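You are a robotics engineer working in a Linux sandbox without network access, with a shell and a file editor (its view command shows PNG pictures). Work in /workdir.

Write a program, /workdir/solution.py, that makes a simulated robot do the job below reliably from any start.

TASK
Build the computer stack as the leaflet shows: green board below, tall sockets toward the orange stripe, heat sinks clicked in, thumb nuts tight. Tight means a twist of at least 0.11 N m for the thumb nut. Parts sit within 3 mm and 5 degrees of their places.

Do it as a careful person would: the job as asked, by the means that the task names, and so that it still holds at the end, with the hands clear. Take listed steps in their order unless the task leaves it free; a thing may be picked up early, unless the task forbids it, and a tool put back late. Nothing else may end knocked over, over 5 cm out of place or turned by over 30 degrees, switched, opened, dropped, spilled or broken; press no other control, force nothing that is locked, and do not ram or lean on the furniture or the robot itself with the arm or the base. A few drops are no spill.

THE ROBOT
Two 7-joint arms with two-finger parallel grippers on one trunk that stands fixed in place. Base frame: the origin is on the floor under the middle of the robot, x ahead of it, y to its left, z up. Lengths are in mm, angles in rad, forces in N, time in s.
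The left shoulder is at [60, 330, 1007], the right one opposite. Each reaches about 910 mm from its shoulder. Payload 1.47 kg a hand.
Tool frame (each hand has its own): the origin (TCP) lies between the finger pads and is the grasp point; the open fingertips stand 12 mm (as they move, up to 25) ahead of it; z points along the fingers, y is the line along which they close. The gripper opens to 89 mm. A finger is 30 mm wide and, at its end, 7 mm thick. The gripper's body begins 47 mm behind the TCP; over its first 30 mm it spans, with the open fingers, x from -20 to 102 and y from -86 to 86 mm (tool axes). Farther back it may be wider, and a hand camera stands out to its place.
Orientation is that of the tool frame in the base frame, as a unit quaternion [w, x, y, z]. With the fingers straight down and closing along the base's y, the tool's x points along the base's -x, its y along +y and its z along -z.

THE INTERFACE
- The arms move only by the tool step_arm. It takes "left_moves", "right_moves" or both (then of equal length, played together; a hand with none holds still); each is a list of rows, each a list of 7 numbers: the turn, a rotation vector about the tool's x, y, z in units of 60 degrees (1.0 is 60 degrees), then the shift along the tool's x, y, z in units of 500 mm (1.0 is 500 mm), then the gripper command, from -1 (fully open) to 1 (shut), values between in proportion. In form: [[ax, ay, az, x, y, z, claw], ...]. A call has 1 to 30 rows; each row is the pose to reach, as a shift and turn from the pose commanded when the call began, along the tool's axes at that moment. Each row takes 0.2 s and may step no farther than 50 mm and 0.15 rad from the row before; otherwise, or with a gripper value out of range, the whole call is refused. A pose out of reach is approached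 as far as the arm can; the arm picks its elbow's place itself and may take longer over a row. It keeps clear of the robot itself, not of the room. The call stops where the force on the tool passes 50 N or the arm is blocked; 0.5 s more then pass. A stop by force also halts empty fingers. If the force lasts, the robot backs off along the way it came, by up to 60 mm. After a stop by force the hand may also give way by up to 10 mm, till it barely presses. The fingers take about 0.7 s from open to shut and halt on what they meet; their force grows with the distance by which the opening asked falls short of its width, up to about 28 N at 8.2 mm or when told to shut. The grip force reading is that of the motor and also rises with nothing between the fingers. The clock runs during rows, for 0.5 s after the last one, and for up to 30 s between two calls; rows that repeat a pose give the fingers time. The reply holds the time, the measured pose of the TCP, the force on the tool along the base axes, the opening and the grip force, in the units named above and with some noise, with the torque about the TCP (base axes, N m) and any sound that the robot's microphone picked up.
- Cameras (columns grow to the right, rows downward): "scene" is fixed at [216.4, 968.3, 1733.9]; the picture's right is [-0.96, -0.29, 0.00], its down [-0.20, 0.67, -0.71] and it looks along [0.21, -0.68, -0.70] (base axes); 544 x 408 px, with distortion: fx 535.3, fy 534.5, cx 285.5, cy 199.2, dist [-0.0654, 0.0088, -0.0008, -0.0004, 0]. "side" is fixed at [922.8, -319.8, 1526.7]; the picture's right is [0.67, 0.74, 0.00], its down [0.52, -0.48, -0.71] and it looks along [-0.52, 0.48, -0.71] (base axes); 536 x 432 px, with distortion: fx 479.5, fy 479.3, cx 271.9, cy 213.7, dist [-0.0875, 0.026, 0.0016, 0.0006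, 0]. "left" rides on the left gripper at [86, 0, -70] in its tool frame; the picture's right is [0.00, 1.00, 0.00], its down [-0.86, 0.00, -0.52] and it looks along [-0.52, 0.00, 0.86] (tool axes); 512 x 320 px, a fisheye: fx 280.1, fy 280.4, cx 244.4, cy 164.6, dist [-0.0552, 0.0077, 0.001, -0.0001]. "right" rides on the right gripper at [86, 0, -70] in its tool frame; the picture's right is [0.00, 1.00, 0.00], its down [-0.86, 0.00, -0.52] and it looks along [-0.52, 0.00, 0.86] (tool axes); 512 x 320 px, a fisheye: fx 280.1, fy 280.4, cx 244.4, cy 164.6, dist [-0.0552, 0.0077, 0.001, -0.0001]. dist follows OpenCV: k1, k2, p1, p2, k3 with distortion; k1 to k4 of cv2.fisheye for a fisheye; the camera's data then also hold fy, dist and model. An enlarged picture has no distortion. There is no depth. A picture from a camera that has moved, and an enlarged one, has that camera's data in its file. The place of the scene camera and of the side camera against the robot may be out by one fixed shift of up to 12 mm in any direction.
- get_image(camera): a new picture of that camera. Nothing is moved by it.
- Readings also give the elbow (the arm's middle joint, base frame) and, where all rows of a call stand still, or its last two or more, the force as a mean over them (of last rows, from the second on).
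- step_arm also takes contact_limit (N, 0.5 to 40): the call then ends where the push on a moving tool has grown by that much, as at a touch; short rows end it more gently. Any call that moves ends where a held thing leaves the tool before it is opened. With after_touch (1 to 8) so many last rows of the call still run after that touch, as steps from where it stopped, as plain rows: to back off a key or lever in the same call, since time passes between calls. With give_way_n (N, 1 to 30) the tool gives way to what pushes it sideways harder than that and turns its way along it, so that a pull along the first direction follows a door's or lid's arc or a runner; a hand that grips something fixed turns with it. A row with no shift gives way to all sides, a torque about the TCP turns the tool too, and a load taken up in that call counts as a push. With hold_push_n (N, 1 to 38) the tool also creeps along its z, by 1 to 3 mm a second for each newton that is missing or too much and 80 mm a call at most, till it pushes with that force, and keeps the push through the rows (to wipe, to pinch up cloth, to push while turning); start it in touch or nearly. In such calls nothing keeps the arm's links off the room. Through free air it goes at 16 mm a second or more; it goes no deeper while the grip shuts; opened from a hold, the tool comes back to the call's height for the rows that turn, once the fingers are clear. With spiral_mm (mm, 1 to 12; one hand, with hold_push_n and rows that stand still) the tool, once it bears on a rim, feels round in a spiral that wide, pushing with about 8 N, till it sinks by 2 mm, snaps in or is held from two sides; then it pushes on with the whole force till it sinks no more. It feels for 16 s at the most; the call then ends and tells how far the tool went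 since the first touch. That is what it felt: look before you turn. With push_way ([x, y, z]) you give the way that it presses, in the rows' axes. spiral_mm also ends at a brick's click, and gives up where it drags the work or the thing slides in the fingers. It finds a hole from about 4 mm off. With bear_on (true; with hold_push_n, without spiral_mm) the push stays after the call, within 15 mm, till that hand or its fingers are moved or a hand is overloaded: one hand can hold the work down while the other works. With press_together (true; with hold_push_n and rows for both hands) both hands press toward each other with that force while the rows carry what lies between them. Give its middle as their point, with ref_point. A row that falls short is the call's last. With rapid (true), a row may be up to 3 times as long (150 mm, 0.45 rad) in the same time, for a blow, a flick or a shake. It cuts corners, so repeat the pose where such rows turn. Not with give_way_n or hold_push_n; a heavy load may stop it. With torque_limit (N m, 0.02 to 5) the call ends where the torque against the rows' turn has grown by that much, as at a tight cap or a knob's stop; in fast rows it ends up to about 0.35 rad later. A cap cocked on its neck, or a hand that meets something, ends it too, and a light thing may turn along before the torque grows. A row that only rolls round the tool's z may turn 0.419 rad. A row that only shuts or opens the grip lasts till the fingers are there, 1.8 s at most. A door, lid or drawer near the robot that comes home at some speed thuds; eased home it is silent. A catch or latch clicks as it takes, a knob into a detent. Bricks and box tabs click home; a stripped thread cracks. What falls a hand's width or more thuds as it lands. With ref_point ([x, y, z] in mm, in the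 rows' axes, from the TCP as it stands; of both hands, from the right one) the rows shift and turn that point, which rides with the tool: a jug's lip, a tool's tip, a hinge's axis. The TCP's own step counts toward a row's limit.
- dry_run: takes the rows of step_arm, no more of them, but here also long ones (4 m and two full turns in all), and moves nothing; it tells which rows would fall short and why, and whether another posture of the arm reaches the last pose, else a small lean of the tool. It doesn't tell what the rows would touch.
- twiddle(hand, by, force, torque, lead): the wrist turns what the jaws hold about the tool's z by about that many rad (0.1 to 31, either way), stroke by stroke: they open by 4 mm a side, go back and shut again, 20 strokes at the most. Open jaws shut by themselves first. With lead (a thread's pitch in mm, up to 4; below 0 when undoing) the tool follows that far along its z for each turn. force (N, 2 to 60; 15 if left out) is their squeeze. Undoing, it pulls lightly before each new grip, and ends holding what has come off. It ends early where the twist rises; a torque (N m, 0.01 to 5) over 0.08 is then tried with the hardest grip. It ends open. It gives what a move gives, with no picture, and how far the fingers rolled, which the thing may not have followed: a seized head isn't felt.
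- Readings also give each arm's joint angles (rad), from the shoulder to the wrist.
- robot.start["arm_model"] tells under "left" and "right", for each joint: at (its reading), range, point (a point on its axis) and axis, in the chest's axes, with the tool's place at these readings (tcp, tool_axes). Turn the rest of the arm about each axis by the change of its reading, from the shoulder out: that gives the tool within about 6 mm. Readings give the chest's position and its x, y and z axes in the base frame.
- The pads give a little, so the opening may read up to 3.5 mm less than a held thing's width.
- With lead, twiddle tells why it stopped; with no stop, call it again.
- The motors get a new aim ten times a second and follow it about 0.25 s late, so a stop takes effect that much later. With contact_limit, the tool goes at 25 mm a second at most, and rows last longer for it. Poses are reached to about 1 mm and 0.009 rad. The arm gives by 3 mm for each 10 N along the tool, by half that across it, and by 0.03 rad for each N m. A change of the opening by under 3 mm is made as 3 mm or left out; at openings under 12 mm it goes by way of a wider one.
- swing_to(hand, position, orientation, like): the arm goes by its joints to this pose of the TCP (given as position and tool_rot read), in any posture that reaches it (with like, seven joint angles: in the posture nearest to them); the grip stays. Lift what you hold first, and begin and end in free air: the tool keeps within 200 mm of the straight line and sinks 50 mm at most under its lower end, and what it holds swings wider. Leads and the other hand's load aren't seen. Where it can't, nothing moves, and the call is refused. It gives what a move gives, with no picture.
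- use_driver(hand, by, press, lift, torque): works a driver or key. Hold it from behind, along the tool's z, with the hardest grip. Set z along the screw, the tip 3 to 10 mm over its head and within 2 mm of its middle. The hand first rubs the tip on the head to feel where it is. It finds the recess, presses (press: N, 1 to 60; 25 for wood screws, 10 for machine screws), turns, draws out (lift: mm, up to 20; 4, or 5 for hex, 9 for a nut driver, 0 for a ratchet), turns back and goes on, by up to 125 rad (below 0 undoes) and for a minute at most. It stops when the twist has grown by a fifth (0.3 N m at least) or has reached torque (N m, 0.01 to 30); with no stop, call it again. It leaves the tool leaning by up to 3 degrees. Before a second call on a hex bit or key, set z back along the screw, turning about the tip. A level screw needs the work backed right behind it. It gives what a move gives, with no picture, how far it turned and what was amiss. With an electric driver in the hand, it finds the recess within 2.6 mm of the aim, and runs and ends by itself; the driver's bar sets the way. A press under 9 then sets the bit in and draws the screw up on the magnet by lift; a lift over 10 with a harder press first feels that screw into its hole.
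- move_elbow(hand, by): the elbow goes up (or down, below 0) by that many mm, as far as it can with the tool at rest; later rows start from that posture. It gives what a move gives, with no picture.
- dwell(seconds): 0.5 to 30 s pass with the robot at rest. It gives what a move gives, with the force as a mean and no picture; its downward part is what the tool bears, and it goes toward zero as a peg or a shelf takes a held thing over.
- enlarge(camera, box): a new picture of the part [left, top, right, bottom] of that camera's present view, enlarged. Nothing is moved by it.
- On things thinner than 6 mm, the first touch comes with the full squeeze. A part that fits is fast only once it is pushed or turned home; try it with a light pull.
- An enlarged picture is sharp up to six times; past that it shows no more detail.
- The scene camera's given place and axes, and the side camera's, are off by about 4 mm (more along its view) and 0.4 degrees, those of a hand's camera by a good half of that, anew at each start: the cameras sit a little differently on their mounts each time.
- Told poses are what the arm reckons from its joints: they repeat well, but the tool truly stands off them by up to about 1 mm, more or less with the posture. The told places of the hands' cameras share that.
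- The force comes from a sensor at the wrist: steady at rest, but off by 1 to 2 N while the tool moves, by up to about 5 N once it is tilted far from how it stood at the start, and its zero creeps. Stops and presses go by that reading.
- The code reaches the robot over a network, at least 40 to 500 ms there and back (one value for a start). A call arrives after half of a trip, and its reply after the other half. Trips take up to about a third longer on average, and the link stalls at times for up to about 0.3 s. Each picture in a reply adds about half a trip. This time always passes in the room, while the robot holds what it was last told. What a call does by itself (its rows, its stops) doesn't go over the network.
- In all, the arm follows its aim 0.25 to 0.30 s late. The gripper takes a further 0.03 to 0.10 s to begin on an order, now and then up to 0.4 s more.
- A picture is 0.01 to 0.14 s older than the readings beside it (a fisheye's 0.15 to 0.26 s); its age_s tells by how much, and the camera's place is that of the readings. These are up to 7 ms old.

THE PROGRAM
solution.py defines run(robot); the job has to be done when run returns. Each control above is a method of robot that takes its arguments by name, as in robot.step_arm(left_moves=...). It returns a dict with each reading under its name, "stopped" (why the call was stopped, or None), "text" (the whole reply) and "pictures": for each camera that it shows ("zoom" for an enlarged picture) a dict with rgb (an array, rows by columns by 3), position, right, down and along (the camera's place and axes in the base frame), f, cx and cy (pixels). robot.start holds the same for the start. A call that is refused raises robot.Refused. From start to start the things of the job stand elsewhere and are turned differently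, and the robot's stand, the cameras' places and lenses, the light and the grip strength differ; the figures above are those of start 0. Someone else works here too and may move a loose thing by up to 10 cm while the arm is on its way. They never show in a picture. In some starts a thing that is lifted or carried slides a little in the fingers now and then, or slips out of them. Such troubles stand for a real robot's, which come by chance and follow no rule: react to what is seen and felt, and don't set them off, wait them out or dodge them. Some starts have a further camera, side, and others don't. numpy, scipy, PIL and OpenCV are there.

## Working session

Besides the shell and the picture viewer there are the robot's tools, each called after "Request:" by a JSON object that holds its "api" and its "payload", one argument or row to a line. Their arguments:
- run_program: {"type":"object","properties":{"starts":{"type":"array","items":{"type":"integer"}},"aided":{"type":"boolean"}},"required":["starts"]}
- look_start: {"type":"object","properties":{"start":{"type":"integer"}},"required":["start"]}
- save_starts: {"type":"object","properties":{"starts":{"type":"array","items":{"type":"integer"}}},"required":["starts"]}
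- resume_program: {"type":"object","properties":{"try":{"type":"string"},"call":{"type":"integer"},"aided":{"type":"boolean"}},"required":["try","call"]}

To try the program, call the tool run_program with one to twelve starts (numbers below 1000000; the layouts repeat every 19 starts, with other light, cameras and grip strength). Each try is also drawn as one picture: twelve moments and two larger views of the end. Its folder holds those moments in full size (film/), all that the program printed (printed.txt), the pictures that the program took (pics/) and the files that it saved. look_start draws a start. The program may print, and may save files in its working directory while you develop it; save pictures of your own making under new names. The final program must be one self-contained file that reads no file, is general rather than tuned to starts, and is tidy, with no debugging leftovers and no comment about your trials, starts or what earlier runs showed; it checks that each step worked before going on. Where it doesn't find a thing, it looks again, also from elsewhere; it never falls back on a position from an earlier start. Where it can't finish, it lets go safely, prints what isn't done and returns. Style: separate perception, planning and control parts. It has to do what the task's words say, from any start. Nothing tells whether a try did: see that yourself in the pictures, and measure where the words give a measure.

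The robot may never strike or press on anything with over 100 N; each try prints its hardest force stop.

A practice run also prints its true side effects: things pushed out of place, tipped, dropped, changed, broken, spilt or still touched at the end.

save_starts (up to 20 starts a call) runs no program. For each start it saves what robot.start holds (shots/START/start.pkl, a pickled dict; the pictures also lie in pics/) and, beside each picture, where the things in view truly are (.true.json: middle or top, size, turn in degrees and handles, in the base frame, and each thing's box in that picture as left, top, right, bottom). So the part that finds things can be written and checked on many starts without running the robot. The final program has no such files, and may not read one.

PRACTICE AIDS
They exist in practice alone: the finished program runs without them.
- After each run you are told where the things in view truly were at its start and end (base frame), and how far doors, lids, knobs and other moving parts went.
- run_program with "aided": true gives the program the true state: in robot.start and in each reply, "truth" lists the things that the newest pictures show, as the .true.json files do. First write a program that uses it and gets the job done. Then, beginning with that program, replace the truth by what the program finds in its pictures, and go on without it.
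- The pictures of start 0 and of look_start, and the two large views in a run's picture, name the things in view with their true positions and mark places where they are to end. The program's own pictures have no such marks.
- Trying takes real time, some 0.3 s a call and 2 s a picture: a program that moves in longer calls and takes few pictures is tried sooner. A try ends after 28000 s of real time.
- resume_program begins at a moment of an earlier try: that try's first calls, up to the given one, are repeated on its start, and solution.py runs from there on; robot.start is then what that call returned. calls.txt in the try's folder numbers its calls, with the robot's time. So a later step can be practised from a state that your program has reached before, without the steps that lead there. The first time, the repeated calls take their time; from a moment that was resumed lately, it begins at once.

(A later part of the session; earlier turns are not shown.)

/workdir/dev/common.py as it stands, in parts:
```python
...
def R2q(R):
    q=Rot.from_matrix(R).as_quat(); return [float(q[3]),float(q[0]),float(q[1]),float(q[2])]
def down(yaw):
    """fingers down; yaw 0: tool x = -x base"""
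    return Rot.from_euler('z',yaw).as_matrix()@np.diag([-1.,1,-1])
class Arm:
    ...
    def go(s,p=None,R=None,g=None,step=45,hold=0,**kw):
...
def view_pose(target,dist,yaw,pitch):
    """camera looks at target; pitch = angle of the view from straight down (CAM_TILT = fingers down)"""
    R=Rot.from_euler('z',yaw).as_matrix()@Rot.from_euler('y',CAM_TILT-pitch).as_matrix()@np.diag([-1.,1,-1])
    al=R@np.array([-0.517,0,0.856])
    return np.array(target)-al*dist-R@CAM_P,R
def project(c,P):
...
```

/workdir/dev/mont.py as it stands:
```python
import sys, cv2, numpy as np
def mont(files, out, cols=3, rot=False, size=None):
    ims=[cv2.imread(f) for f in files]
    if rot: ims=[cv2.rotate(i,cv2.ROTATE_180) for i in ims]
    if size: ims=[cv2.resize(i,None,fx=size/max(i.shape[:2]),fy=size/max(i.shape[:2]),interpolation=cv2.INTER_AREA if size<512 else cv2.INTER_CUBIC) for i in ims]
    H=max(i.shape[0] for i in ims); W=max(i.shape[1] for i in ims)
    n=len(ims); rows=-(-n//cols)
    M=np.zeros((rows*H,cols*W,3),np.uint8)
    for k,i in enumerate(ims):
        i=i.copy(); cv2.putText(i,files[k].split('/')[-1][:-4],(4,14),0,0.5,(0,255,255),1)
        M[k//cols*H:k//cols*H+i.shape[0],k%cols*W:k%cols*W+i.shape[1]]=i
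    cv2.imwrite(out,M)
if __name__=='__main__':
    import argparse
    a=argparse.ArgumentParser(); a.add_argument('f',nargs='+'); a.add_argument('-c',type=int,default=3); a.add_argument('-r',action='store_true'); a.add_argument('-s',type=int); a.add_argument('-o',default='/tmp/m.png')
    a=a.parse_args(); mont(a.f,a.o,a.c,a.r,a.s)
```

View /tmp/m.png

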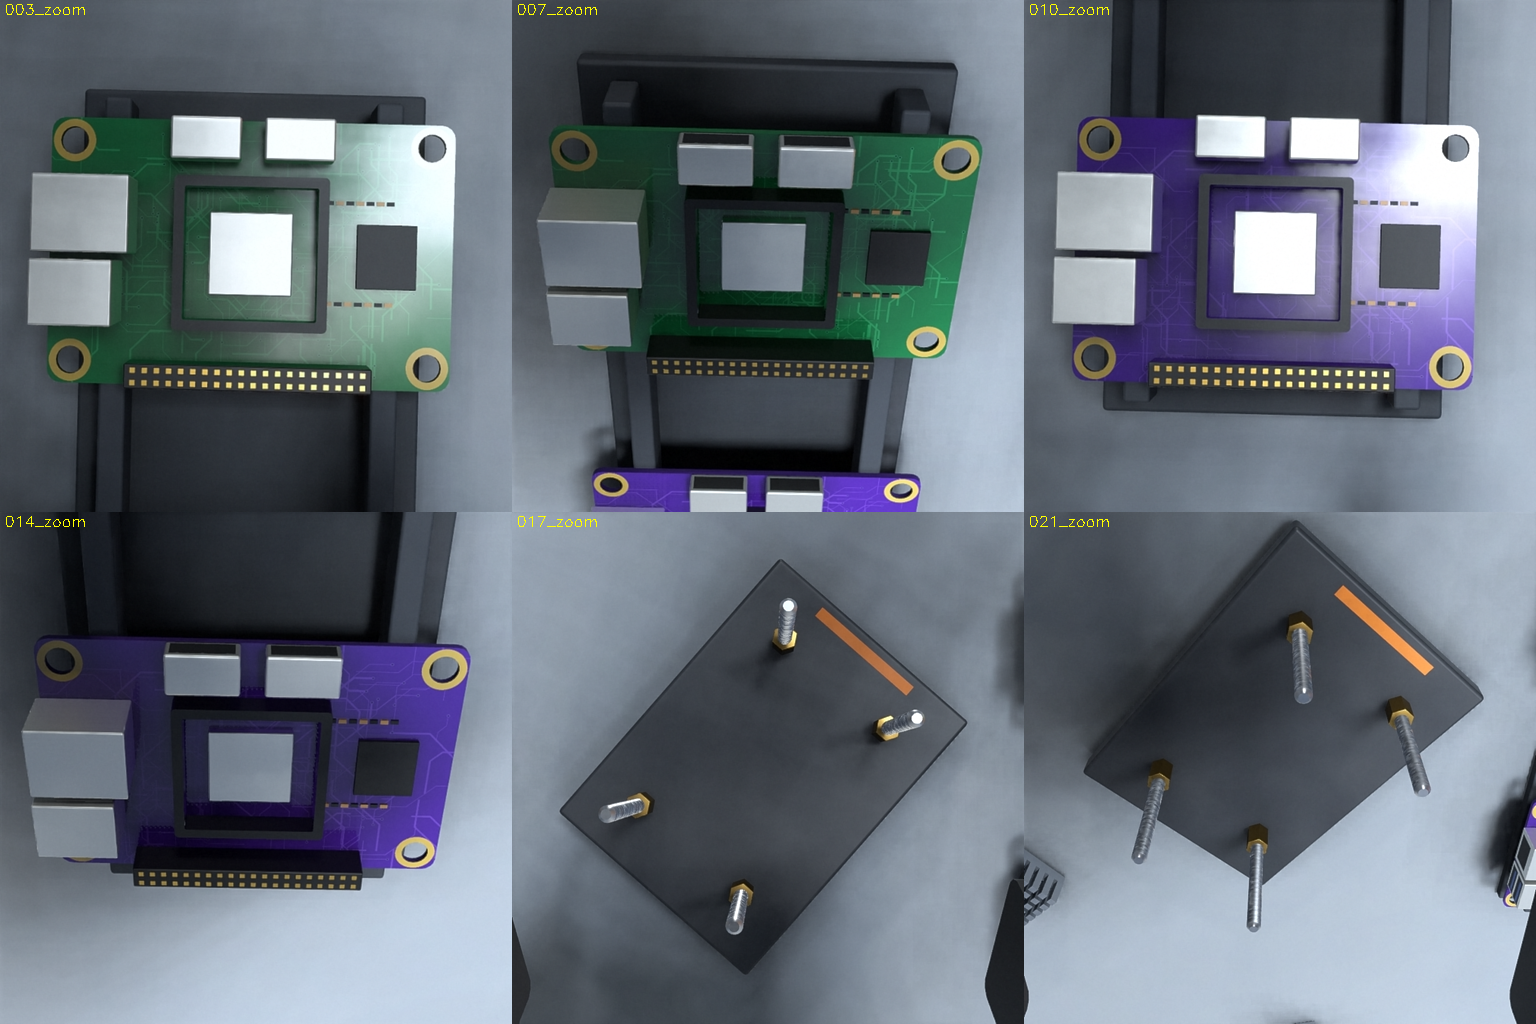

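View /tmp/m2.png

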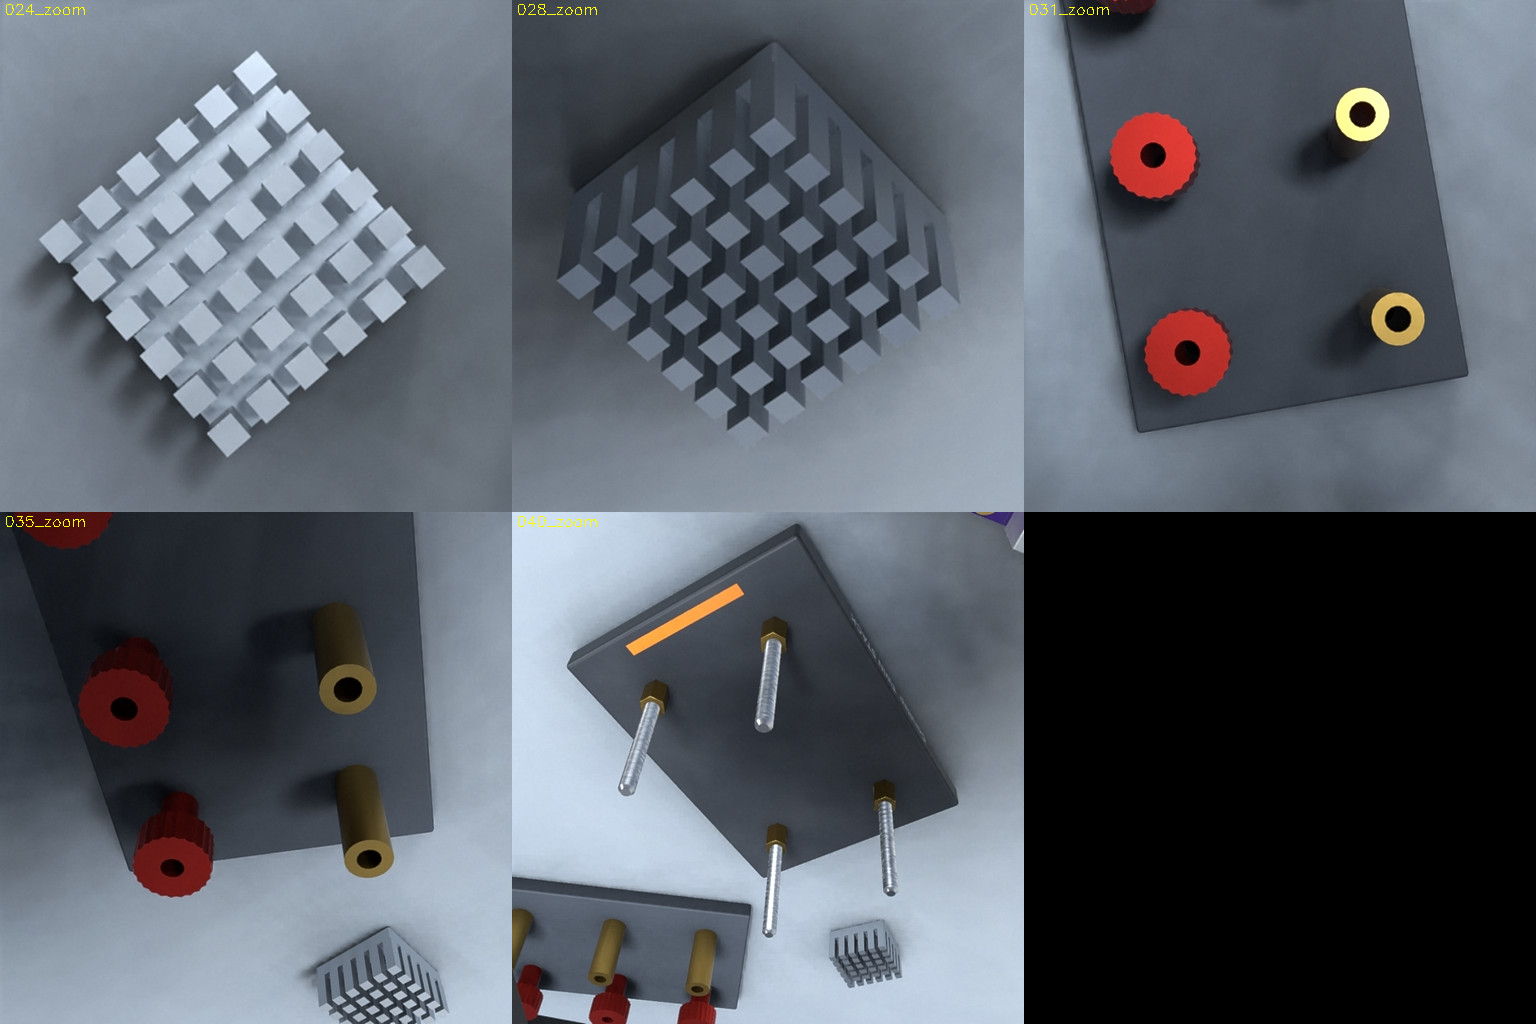

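```bash
cd /workdir; python3 -c "
import pickle, json, glob
import numpy as np
for s in range(19):
    d=pickle.load(open(f'shots/{s}/start.pkl','rb'))
    m=d['arm_model']
    th={}
    for f in sorted(glob.glob(f'shots/{s}/pics/*.true.json')):
        for t in json.load(open(f))['things']:
            th[(t['name'],tuple(t['centre']))]=t
    out={}
    for t in th.values():
        c=np.array(t['centre'][:2]); out.setdefault(t['name'][:6],[]).append((int(np.linalg.norm(c-[60,330])),int(np.linalg.norm(c-[60,-330]))))
    print(s,m['left']['point'][0],m['right']['point'][0],np.round(d['left_joint angles'],1),np.round(d['right_joint angles'],1))
    print('    ',{k:(v if k not in('brass ','thumb ') else tuple(np.max(v,0).tolist())) for k,v in out.items() if k not in ('folded','board ','peg ho')})
"; python3 -c "
import pickle
d=pickle.load(open('shots/9/start.pkl','rb'))
print(d['arm_model'])
"
```

```text
0 [60.0, 330.0, 0.0] [60.0, -330.0, 0.0] [ 1.  -0.2 -0.5  2.  -0.1  1.3 -2.6] [ 1.4 -0.6 -0.8  2.2 -0.5  1.4 -2.4]
     {'stack ': [(434, 573), (755, 883)], 'green ': [(336, 666)], 'purple': [(434, 718)], 'brass ': (514, 483), 'heat s': [(566, 553), (616, 729)], 'thumb ': (552, 462)}
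1 [60.0, 330.0, 0.0] [60.0, -330.0, 0.0] [ 0.9 -0.3 -0.2  2.  -0.1  1.5 -2.5] [ 1.2 -0.8 -0.8  2.1 -0.5  1.6 -2.6]
     {'stack ': [(579, 581)], 'green ': [(364, 599)], 'purple': [(455, 661)], 'brass ': (704, 543), 'heat s': [(463, 489), (744, 600)], 'thumb ': (734, 527)}
2 [60.0, 330.0, 0.0] [60.0, -330.0, 0.0] [ 0.5 -0.1  0.1  2.   0.   1.2 -2.6] [ 1.3 -0.7 -0.7  2.1 -0.5  1.6 -2.4]
     {'stack ': [(479, 555), (707, 821)], 'green ': [(295, 600)], 'purple': [(388, 654)], 'brass ': (553, 427), 'heat s': [(632, 521), (666, 499)], 'thumb ': (589, 402)}
3 [60.0, 330.0, 0.0] [60.0, -330.0, 0.0] [ 1.5 -0.8 -0.8  2.1 -0.5  1.7 -2.3] [ 1.5 -0.5 -0.9  2.  -0.3  1.4 -2.4]
     {'stack ': [(418, 605)], 'green ': [(296, 669)], 'purple': [(392, 728)], 'brass ': (605, 620), 'heat s': [(384, 480), (542, 643)], 'thumb ': (634, 601)}
4 [60.0, 330.0, 0.0] [60.0, -330.0, 0.0] [ 0.5 -0.1  0.   2.1 -0.   1.1 -2.6] [ 1.7 -0.6 -1.2  2.1 -0.5  1.3 -2.4]
     {'stack ': [(638, 628)], 'green ': [(609, 765)], 'purple': [(693, 770)], 'brass ': (595, 484), 'heat s': [(758, 782), (737, 633)], 'thumb ': (597, 439)}
5 [60.0, 330.0, 0.0] [60.0, -330.0, 0.0] [ 0.7 -0.2 -0.2  2.  -0.   1.3 -2.7] [ 1.3 -0.7 -0.7  2.2 -0.5  1.6 -2.4]
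     {'stack ': [(472, 515), (710, 792)], 'green ': [(308, 615)], 'purple': [(407, 641)], 'brass ': (582, 489), 'heat s': [(378, 430), (546, 632)], 'thumb ': (620, 474)}
6 [60.0, 330.0, 0.0] [60.0, -330.0, 0.0] [ 1.2 -0.4 -0.8  2.1 -0.3  1.4 -2.6] [ 1.4 -0.5 -0.8  2.2 -0.4  1.4 -2.4]
     {'stack ': [(402, 447)], 'green ': [(310, 621)], 'purple': [(404, 675)], 'brass ': (627, 621), 'heat s': [(616, 459), (494, 726)], 'thumb ': (638, 585)}
7 [60.0, 330.0, 0.0] [60.0, -330.0, 0.0] [ 0.7 -0.3 -0.3  2.2 -0.1  1.2 -2.7] [ 1.5 -0.4 -0.9  2.1 -0.3  1.3 -2.5]
     {'stack ': [(438, 568)], 'green ': [(299, 641)], 'purple': [(393, 701)], 'brass ': (507, 486), 'heat s': [(599, 527), (486, 757)], 'thumb ': (545, 465)}
8 [60.0, 330.0, 0.0] [60.0, -330.0, 0.0] [ 0.7 -0.2 -0.2  2.2 -0.1  1.2 -2.7] [ 1.4 -0.5 -0.8  2.  -0.4  1.5 -2.4]
     {'stack ': [(358, 510), (692, 821)], 'green ': [(259, 634)], 'purple': [(357, 669)], 'brass ': (521, 469), 'heat s': [(502, 676), (570, 550)], 'thumb ': (558, 447)}
9 [60.0, 330.0, 0.0] [60.0, -330.0, 0.0] [ 0.7 -0.2 -0.2  2.  -0.   1.4 -2.7] [ 1.2 -0.4 -0.7  2.1 -0.2  1.3 -2.6]
     {'stack ': [(581, 692)], 'green ': [(715, 841)], 'purple': [(812, 885)], 'brass ': (664, 607), 'heat s': [(734, 767), (778, 761)], 'thumb ': (665, 567)}
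10 [60.0, 330.0, 0.0] [60.0, -330.0, 0.0] [ 0.9 -0.3 -0.4  2.1 -0.1  1.3 -2.6] [ 1.8 -0.4 -1.4  2.  -0.4  1.3 -2.6]
     {'stack ': [(554, 603), (825, 758)], 'green ': [(545, 736)], 'purple': [(640, 759)], 'brass ': (577, 509), 'heat s': [(649, 496), (654, 566)], 'thumb ': (578, 464)}
11 [60.0, 330.0, 0.0] [60.0, -330.0, 0.0] [ 0.7 -0.2 -0.2  2.  -0.1  1.3 -2.7] [ 1.5 -0.4 -0.9  2.2 -0.3  1.2 -2.5]
     {'stack ': [(399, 540), (719, 817)], 'green ': [(248, 628)], 'purple': [(345, 669)], 'brass ': (566, 504), 'heat s': [(499, 605), (598, 588)], 'thumb ': (599, 483)}
12 [60.0, 330.0, 0.0] [60.0, -330.0, 0.0] [ 0.9 -0.2 -0.4  2.  -0.1  1.4 -2.6] [ 1.  -0.5 -0.4  2.1 -0.2  1.4 -2.4]
     {'stack ': [(537, 602)], 'green ': [(546, 748)], 'purple': [(630, 748)], 'brass ': (565, 476), 'heat s': [(733, 684), (705, 610)], 'thumb ': (554, 434)}
13 [60.0, 330.0, 0.0] [60.0, -330.0, 0.0] [ 0.7 -0.3 -0.2  2.  -0.1  1.4 -2.7] [ 1.5 -0.8 -0.9  2.  -0.6  1.7 -2.4]
     {'stack ': [(458, 536)], 'green ': [(369, 642)], 'purple': [(467, 694)], 'brass ': (619, 539), 'heat s': [(598, 701), (748, 590)], 'thumb ': (648, 517)}
14 [60.0, 330.0, 0.0] [60.0, -330.0, 0.0] [ 0.7 -0.3 -0.3  2.1 -0.1  1.3 -2.7] [ 1.5 -0.3 -0.9  2.1 -0.3  1.2 -2.5]
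     {'stack ': [(388, 533)], 'green ': [(290, 638)], 'purple': [(383, 701)], 'brass ': (536, 477), 'heat s': [(536, 586), (570, 651)], 'thumb ': (564, 445)}
15 [60.0, 330.0, 0.0] [60.0, -330.0, 0.0] [ 1.7 -0.4 -1.3  2.  -0.4  1.3 -2.5] [ 1.5 -0.3 -0.9  2.1 -0.3  1.3 -2.5]
     {'stack ': [(532, 684), (763, 895)], 'green ': [(374, 732)], 'purple': [(473, 788)], 'brass ': (565, 566), 'heat s': [(553, 820), (422, 427)], 'thumb ': (595, 543)}
16 [60.0, 330.0, 0.0] [60.0, -330.0, 0.0] [ 0.6 -0.5 -0.3  2.2 -0.1  1.3 -2.7] [ 1.4 -0.5 -0.9  2.2 -0.4  1.3 -2.4]
     {'stack ': [(357, 523)], 'green ': [(270, 618)], 'purple': [(364, 668)], 'brass ': (545, 554), 'heat s': [(513, 636), (635, 634)], 'thumb ': (581, 537)}
17 [60.0, 330.0, 0.0] [60.0, -330.0, 0.0] [ 0.7 -0.2 -0.1  2.  -0.   1.4 -2.5] [ 1.4 -0.5 -0.9  2.2 -0.4  1.3 -2.4]
     {'stack ': [(474, 529)], 'green ': [(330, 616)], 'purple': [(426, 668)], 'brass ': (641, 552), 'heat s': [(699, 601), (642, 623)], 'thumb ': (671, 533)}
18 [60.0, 330.0, 0.0] [60.0, -330.0, 0.0] [ 0.7 -0.2 -0.2  2.  -0.1  1.3 -2.7] [ 1.4 -0.6 -0.8  2.1 -0.4  1.5 -2.4]
     {'stack ': [(581, 646)], 'green ': [(325, 569)], 'purple': [(410, 633)], 'brass ': (556, 418), 'heat s': [(412, 460), (527, 511)], 'thumb ': (589, 391)}
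{'left': {'at': [0.6833, -0.21223, -0.21241, 1.98217, -0.04555, 1.36659, -2.65796], 'range': [[-3.05433, 3.05433], [-2.02458, 2.05949], [-3.05433, 3.05433], [-0.05236, 3.15905], [-3.05433, 3.05433], [-1.65806, 3.10669], [-3.05433, 3.05433]], 'point': [[60.0, 330.0, 0.0], [60.0, 330.0, 0.0], [12.2, 369.0, 286.4], [58.0, 345.9, 297.2], [370.3, 185.4, 303.8], [370.3, 185.4, 303.8], [437.6, 149.9, 206.9]], 'axis': [[0.0, 0.0, -1.0], [0.6314, 0.7755, 0.0], [0.1633, -0.133, -0.9776], [0.4574, 0.8882, -0.0444], [-0.8665, 0.4564, 0.2022], [0.466, 0.8848, 0.0002], [-0.0006, 0.0001, 1.0]], 'slides': [False, False, False, False, False, False, False], 'tcp': [437.7, 149.9, 57.1], 'tool_axes': [[-1.0, 0.0011, -0.0006], [0.0011, 1.0, -0.0001], [0.0006, -0.0001, -1.0]]}, 'right': {'at': [1.14982, -0.37577, -0.65101, 2.12633, -0.23091, 1.32662, -2.55028], 'range': [[-3.05433, 3.05433], [-2.02458, 2.05949], [-3.05433, 3.05433], [-0.05236, 3.15905], [-3.05433, 3.05433], [-1.65806, 3.10669], [-3.05433, 3.05433]], 'point': [[60.0, -330.0, 0.0], [60.0, -330.0, 0.0], [16.1, -428.2, 272.5], [61.0, -405.7, 287.9], [362.1, -225.3, 278.0], [362.1, -225.3, 278.0], [425.1, -183.0, 181.0]], 'axis': [[0.0, 0.0, 1.0], [-0.9127, 0.4086, 0.0], [-0.15, -0.335, 0.9302], [-0.4958, 0.8395, 0.2224], [0.8059, 0.5401, -0.2424], [-0.5567, 0.8307, 0.0004], [-0.0009, -0.0001, -1.0]], 'slides': [False, False, False, False, False, False, False], 'tcp': [425.0, -183.0, 31.2], 'tool_axes': [[-1.0, 0.0009, 0.0009], [0.0009, 1.0, -0.0001], [-0.0009, -0.0001, -1.0]]}}
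```

Request:
{"api": "look_start", "payload": {
  "start": 9
}}

```text
t: 0.0
left_position: [437.7, 149.9, 1064.4]
left_tool_rot: [0.0, 0.001, 1.0, 0.0]
left_ft_force: [0.0, 0.0, 0.0]
left_torque: [0.0, 0.0, 0.0]
left_width: 88.8
left_grasp_force: 0.0
left_joint angles: [0.684, -0.213, -0.213, 1.983, -0.045, 1.367, -2.658]
left_elbow: [57.8, 346.1, 1304.0]
right_position: [424.9, -183.0, 1038.4]
right_tool_rot: [0.0, 0.001, 1.0, 0.0]
right_ft_force: [0.0, 0.0, 0.0]
right_torque: [0.0, 0.0, 0.0]
right_width: 88.8
right_grasp_force: 0.0
right_joint angles: [1.15, -0.375, -0.651, 2.126, -0.23, 1.326, -2.55]
right_elbow: [61.0, -405.9, 1295.0]
chest position: [0.1, 0.1, 1007.0]
chest axes: [[1.0, -0.0002, 0.0], [0.0002, 1.0, 0.0], [0.0, 0.0, 1.0]]
pictures: runs/004_start9/pics/000_scene.png, runs/004_start9/pics/000_right.png, runs/004_start9/pics/000_left.png, runs/004_start9/pics/000_side.png
```

```bash
cd /workdir; python3 dev/mont.py runs/004_start9/pics/000_*.png -c 2 -s 800
```

```text
(no output)
```

View /tmp/m.png

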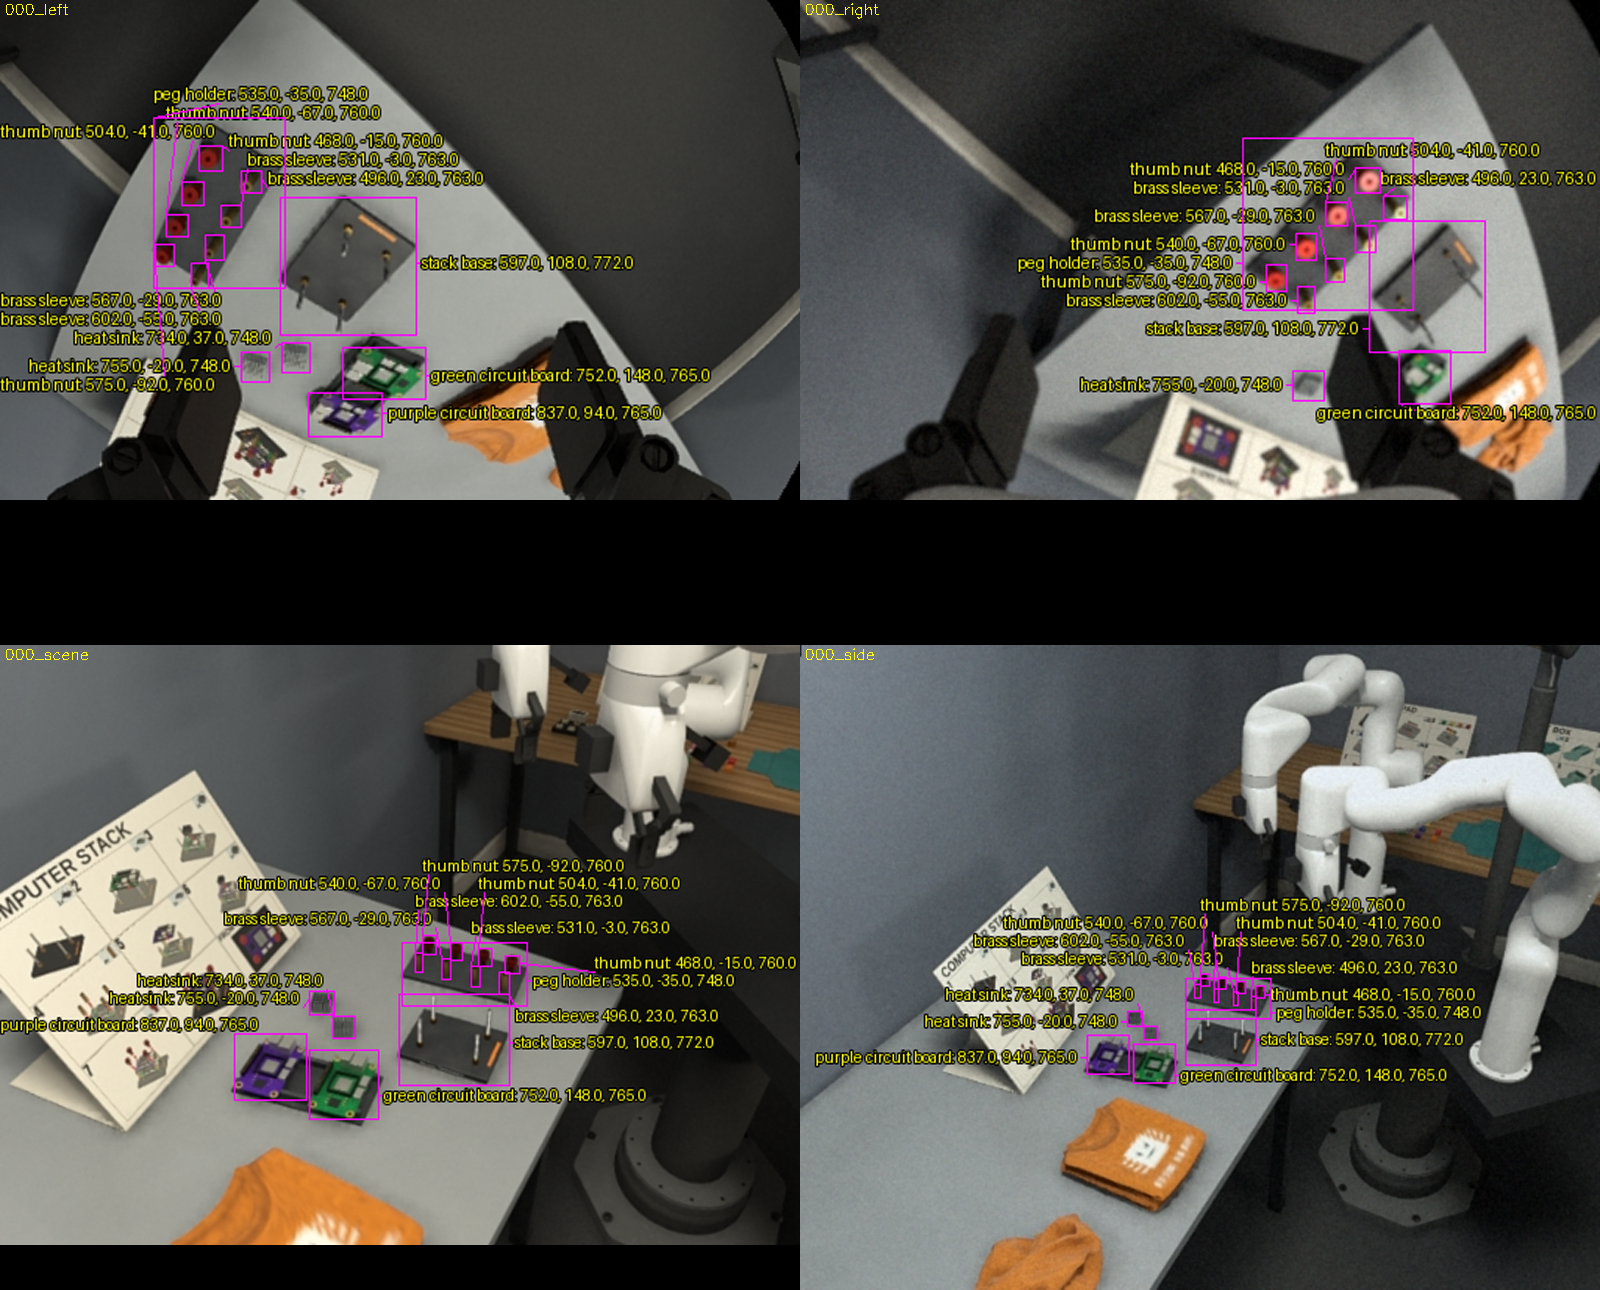

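```bash
cd /workdir; cat >> dev/common.py <<'EOF'
def load(path):
    import json
    c=json.load(open(path+'.json')); c['rgb']=cv2.imread(path+'.png')[:,:,::-1].copy(); return c
def rectify(c,centre,yaw,z,half,res):
    n=np.arange(-half[0],half[0]+1e-6,res); m=np.arange(half[1],-half[1]-1e-6,-res)
    X,Y=np.meshgrid(n,m); cs,sn=np.cos(yaw),np.sin(yaw)
    P=np.stack([centre[0]+cs*X-sn*Y,centre[1]+sn*X+cs*Y,np.full_like(X,z)],-1).reshape(-1,3)
    uv=project(c,P).reshape(*X.shape,2).astype(np.float32)
    return cv2.remap(c['rgb'],uv[...,0],uv[...,1],cv2.INTER_CUBIC)
def ray(c,uv):
    u,v=uv; d=np.array(c['along'])+np.array(c['right'])*(u-c['cx'])/c['f']+np.array(c['down'])*(v-c['cy'])/c['f']; return d/np.linalg.norm(d)
def tri(obs):
    A=np.zeros((3,3)); b=np.zeros(3)
    for c,uv in obs:
        d=ray(c,uv); M=np.eye(3)-np.outer(d,d); A+=M; b+=M@np.array(c['position'])
    return np.linalg.solve(A,b)
EOF
cat > dev/m1.py <<'EOF'
from common import *
D='../runs/003_start0/pics/'
def grid(im,half,res):
    im=im.copy()
    for x in range(-int(half[0]//10)*10,int(half[0])+1,10):
        u=int(round((x+half[0])/res)); cv2.line(im,(u,0),(u,im.shape[0]),(255,0,0),1); cv2.putText(im,str(x),(u,12),0,.5,(255,255,0))
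    for y in range(-int(half[1]//10)*10,int(half[1])+1,10):
        v=int(round((half[1]-y)/res)); cv2.line(im,(0,v),(im.shape[1],v),(255,0,0),1); cv2.putText(im,str(y),(0,v),0,.5,(255,255,0))
    return im
a=load(D+'003_zoom'); b=load(D+'007_zoom'); e=load(D+'010_zoom'); f=load(D+'014_zoom')
for n,(p,q) in dict(h1=((75,139),(573-512,150)),h2=((432,148),(957-512,160)),h3=((426,368),(926-512,342)),eth=((127,173),(641-512,217)),eth2=((127,252),(641-512,287)),usb=((109,324),(628-512,345)),hdmi=((172,157),(680-512,184)),fr=((174,176),(684-512,200)),fr2=((326,333),(835-512,327)),hdr=((124,390),(648-512,376)),die=((210,212),(722-512,222))).items():
    print(n,tri([(a,p),(b,q)]).round(1))
a=load(D+'017_zoom'); b=load(D+'021_zoom');c=load(D+'040_zoom')
S=[]
for p,q,r in (((789,606),(1304,698),(763,727)),((917,718),(1424,792),(627,792)),((736,929),(1255,927),(769,934)),((604,816),(1139,859),(891,892))):
    print('stud',tri([(a,(p[0]-512,p[1]-512)),(b,(q[0]-1024,q[1]-512))]).round(1))
for p,q in (((822,608),(1343,586)),((913,688),(1433,666)),((966,722),(1483,698)),((560,811),(1084,771))):
    print('plate',tri([(a,(p[0]-512,p[1]-512)),(b,(q[0]-1024,q[1]-512))]).round(1))
im=grid(rectify(load(D+'003_zoom'),(387,249.6),np.radians(-91.5),758.6,(50,35),.08),(50,35),.08)
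im2=grid(rectify(a,(432,104.6),np.radians(138),748,(70,50),.112),(70,50),.112)
cv2.imwrite('/tmp/m.png',np.vstack([im,im2])[:,:,::-1])
EOF
cd dev; python3 m1.py
cat > e3.py <<'EOF'
def run(robot):
    L=Arm(robot,'left'); R_=Arm(robot,'right')
    L.go([450,60,900],down(np.pi/2))
    p,R=view_pose([450,60,930],300,np.pi/2-0.001,1.45)
    print(p)
    o=robot.swing_to(hand='right',position=p.tolist(),orientation=R2q(R)); print(o['text'])
    for g in (-1,-0.4,0.2,0.5,0.75,1):
        o=L.go(g=g,hold=4); print(g,o['left_width'],o['left_grasp_force'],o['left_position'],o['left_tool_rot'])
        robot.enlarge(camera='right',box=[130,60,360,290])
        robot.get_image(camera='left')
    L.go(R=down(0),g=0.2)
    robot.enlarge(camera='right',box=[130,60,360,290])
    robot.get_image(camera='right')
    robot.get_image(camera='side')
    o=robot.dry_run(left_moves=[[0,0,0,-0.9,0,0,0]]); print(o)
EOF
cat common.py e3.py > ../solution.py
```

```text
h1 [361.2 211.5 757.2]
h2 [363.3 288.9 757.2]
h3 [410.8 287.5 757.2]
eth [369.8 225.3 769. ]
eth2 [385.8 224.8 770.1]
usb [400.2 221.1 771.3]
hdmi [365.8 233.2 762.8]
fr [369.7 233.6 762.4]
fr2 [402.9 265.6 761.7]
hdr [414.4 223.4 765.3]
die [377.1 241.  758.8]
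stud [386.6 112.  803.9]
stud [417.8 147.5 803.6]
stud [476.6  97.  801.7]
stud [444.8  60.6 802.5]
plate [374.  125.7 752.5]
plate [402.6 158.4 751. ]
plate [415.  177.5 751.2]
plate [446.7  30.7 750.4]
```

View /tmp/m.png

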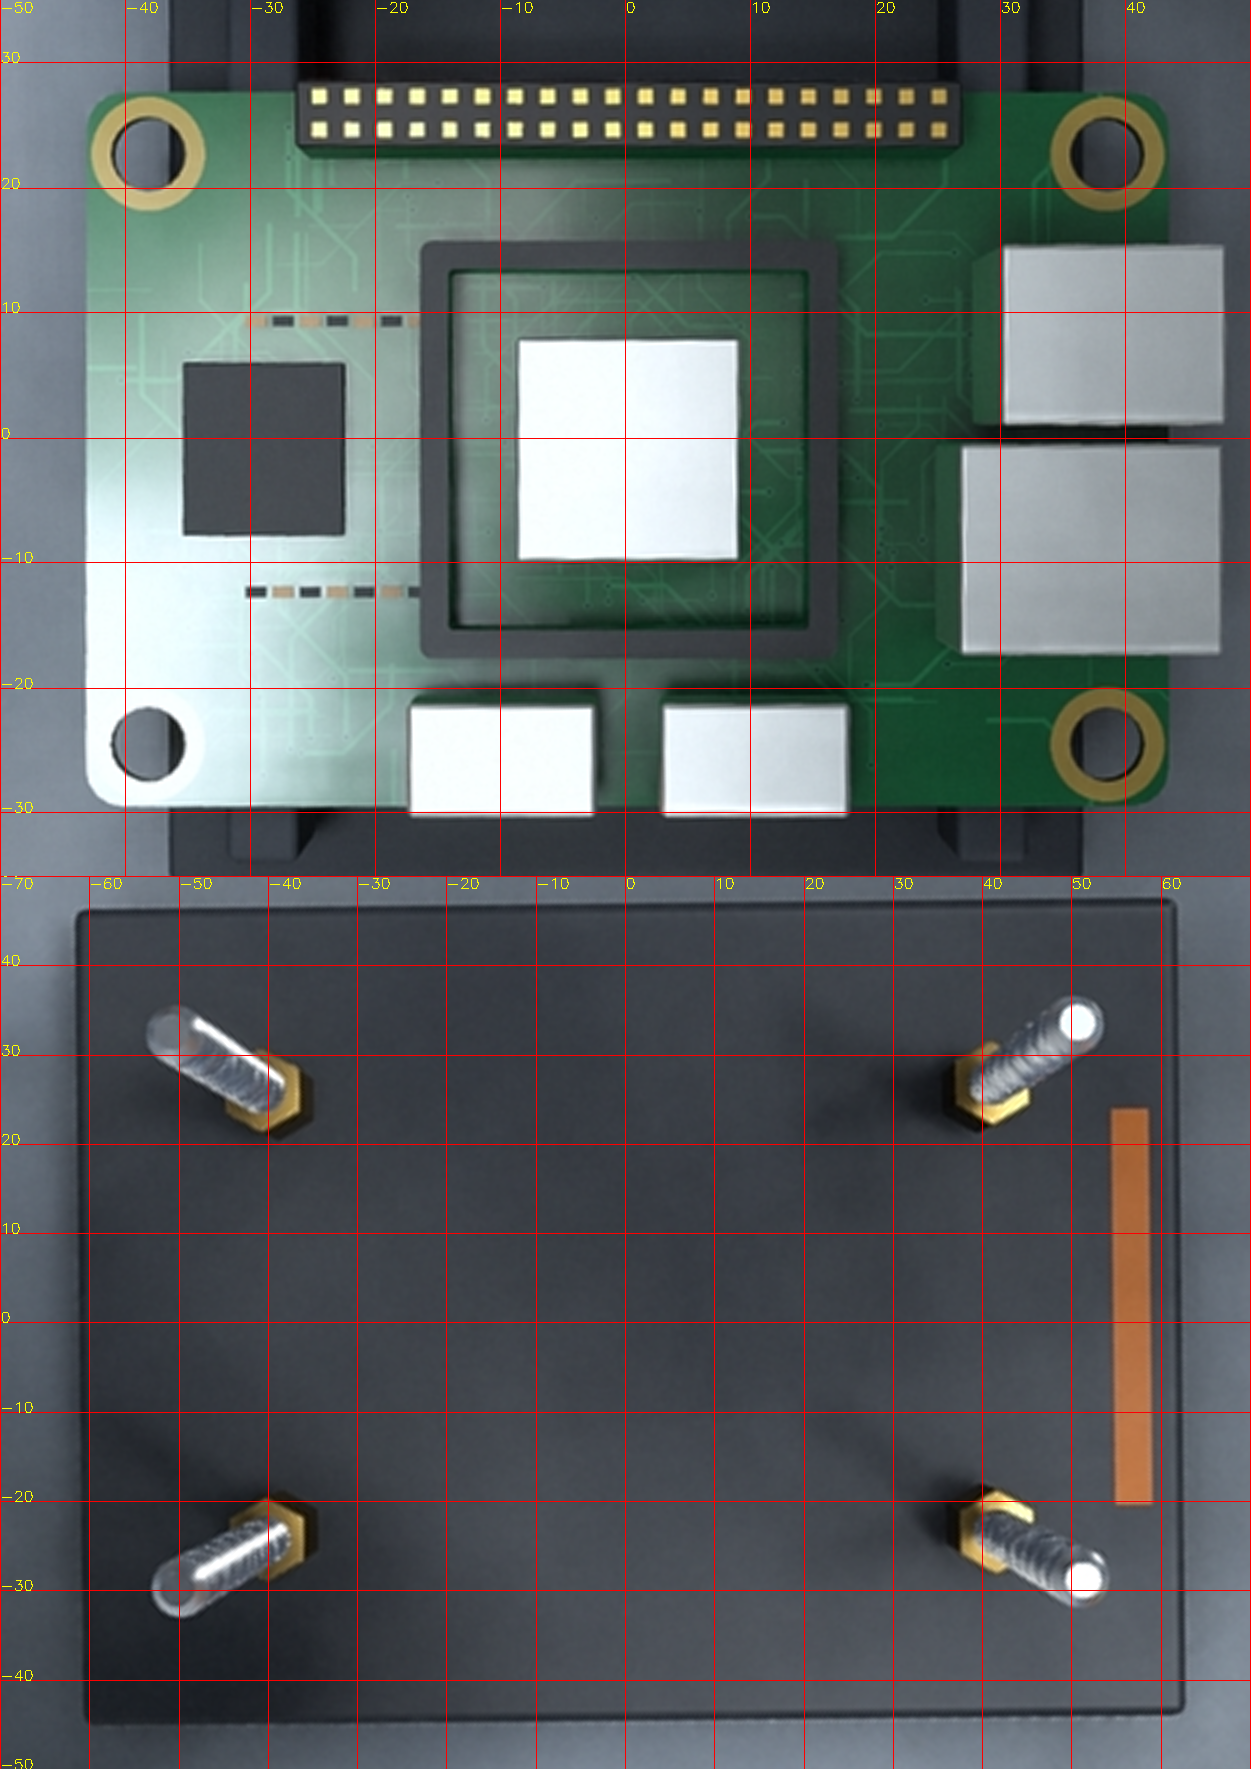

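Request:
{"api": "run_program", "payload": {
  "starts": [0]
}}

```text
start 0: the program ran to its end; ended at 30 s after 25 calls; force stops 0; side effects: none; picture: runs/005_start0/film.png
truly, at the start (base frame, mm): stack base middle [432.0, 106.0, 772.0], turned 138.0 degrees; green circuit board middle [387.0, 251.0, 765.0], turned -92.0 degrees; purple circuit board middle [487.0, 248.0, 765.0], turned -92.0 degrees; brass sleeve middle [304.0, -46.0, 763.0], turned -80.0 degrees; brass sleeve middle [347.0, -38.0, 763.0], turned -80.0 degrees; brass sleeve middle [390.0, -31.0, 763.0], turned -80.0 degrees; brass sleeve middle [434.0, -23.0, 763.0], turned -80.0 degrees; heat sink middle [512.0, -11.0, 748.0], turned 131.0 degrees; heat sink middle [638.0, 115.0, 748.0], turned -76.0 degrees; thumb nut middle [311.0, -91.0, 760.0], turned 100.0 degrees; thumb nut middle [355.0, -84.0, 760.0], turned 100.0 degrees; thumb nut middle [398.0, -76.0, 760.0], turned 100.0 degrees; thumb nut middle [442.0, -69.0, 760.0], turned 100.0 degrees; board rest middle [437.0, 250.0, 748.0], turned -92.0 degrees; peg holder middle [373.0, -57.0, 748.0], turned -80.0 degrees; stack leaflet middle [796.0, 158.0, 873.0], turned -97.0 degrees
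truly, at the end (base frame, mm): stack base middle [432.0, 106.0, 772.0], turned 138.0 degrees; green circuit board middle [387.0, 251.0, 765.0], turned -92.0 degrees; purple circuit board middle [487.0, 248.0, 765.0], turned -92.0 degrees; brass sleeve middle [304.0, -46.0, 763.0], turned -80.0 degrees; brass sleeve middle [347.0, -38.0, 763.0], turned -80.0 degrees; brass sleeve middle [390.0, -31.0, 763.0], turned -80.0 degrees; brass sleeve middle [434.0, -23.0, 763.0], turned -80.0 degrees; heat sink middle [512.0, -11.0, 748.0], turned 131.0 degrees; heat sink middle [638.0, 115.0, 748.0], turned -76.0 degrees; thumb nut middle [311.0, -91.0, 760.0], turned 100.0 degrees; thumb nut middle [355.0, -84.0, 760.0], turned 100.0 degrees; thumb nut middle [398.0, -76.0, 760.0], turned 100.0 degrees; thumb nut middle [442.0, -69.0, 760.0], turned 100.0 degrees; peg holder middle [373.0, -57.0, 748.0], turned -80.0 degrees; board rest middle [437.0, 250.0, 748.0], turned -92.0 degrees; stack leaflet middle [796.0, 158.0, 873.0], turned -97.0 degrees
[ 449.81031236 -129.68757266  990.72593184]
t: 8.1
left_position: [449.8, 59.5, 899.8]
left_tool_rot: [0.002, -0.705, 0.709, -0.001]
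left_ft_force: [-0.3, -0.3, 0.3]
left_torque: [0.04, -0.04, 0.0]
left_width: 88.8
left_grasp_force: 0.0
left_joint angles: [0.939, 0.098, -0.339, 2.135, 0.037, 0.915, -0.997]
left_elbow: [120.2, 276.9, 1294.2]
right_position: [449.9, -129.9, 991.2]
right_tool_rot: [0.309, -0.635, 0.635, 0.312]
right_ft_force: [-0.1, -0.1, 0.3]
right_torque: [-0.04, -0.01, -0.04]
right_width: 88.8
right_grasp_force: 0.1
right_joint angles: [-0.031, -0.18, 0.106, 2.363, 1.049, 1.171, 1.093]
right_elbow: [59.0, -324.1, 1305.0]
chest position: [0.3, 0.1, 1006.9]
chest axes: [[1.0, 0.0, 0.0], [0.0, 1.0, 0.0], [0.0, 0.0, 1.0]]
-1 88.8 0.0 [449.8, 59.5, 899.8] [0.002, -0.705, 0.709, -0.001]
-0.4 62.1 0.1 [449.8, 59.5, 899.7] [0.002, -0.705, 0.709, -0.001]
0.2 35.9 0.0 [449.8, 59.5, 899.7] [0.002, -0.705, 0.709, -0.001]
0.5 21.9 0.0 [449.8, 59.5, 899.7] [0.002, -0.705, 0.709, -0.001]
0.75 10.8 0.1 [449.8, 59.5, 899.7] [0.002, -0.705, 0.709, -0.001]
1 0.0 22.0 [449.8, 59.5, 899.8] [0.002, -0.705, 0.709, -0.001]
{'stopped': None, 'text': 'left hand would fall short: row 1 (row 1: the arm is stretched; short by 184.0 mm and 0.0 rad; no clear posture reaches the last pose from here)', 'left hand would fall short': 'row 1 (row 1: the arm is stretched; short by 184.0 mm and 0.0 rad; no clear posture reaches the last pose from here)', 'pictures': {}}
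```

```bash
cd /workdir/runs/005_start0/pics; ls; python3 ../../../dev/mont.py -r $(ls *zoom.png) -c 4 ; python3 ../../../dev/mont.py $(ls *left.png | tail -6) -o /tmp/m2.png
```

```text
000_left.json
000_left.png
000_right.json
000_right.png
000_scene.json
000_scene.png
000_side.json
000_side.png
005_zoom.json
005_zoom.png
006_left.json
006_left.png
008_zoom.json
008_zoom.png
010_left.json
010_left.png
012_zoom.json
012_zoom.png
013_left.json
013_left.png
016_zoom.json
016_zoom.png
017_left.json
017_left.png
019_zoom.json
019_zoom.png
020_left.json
020_left.png
023_zoom.json
023_zoom.png
024_left.json
024_left.png
026_zoom.json
026_zoom.png
027_right.json
027_right.png
028_side.json
028_side.png
```

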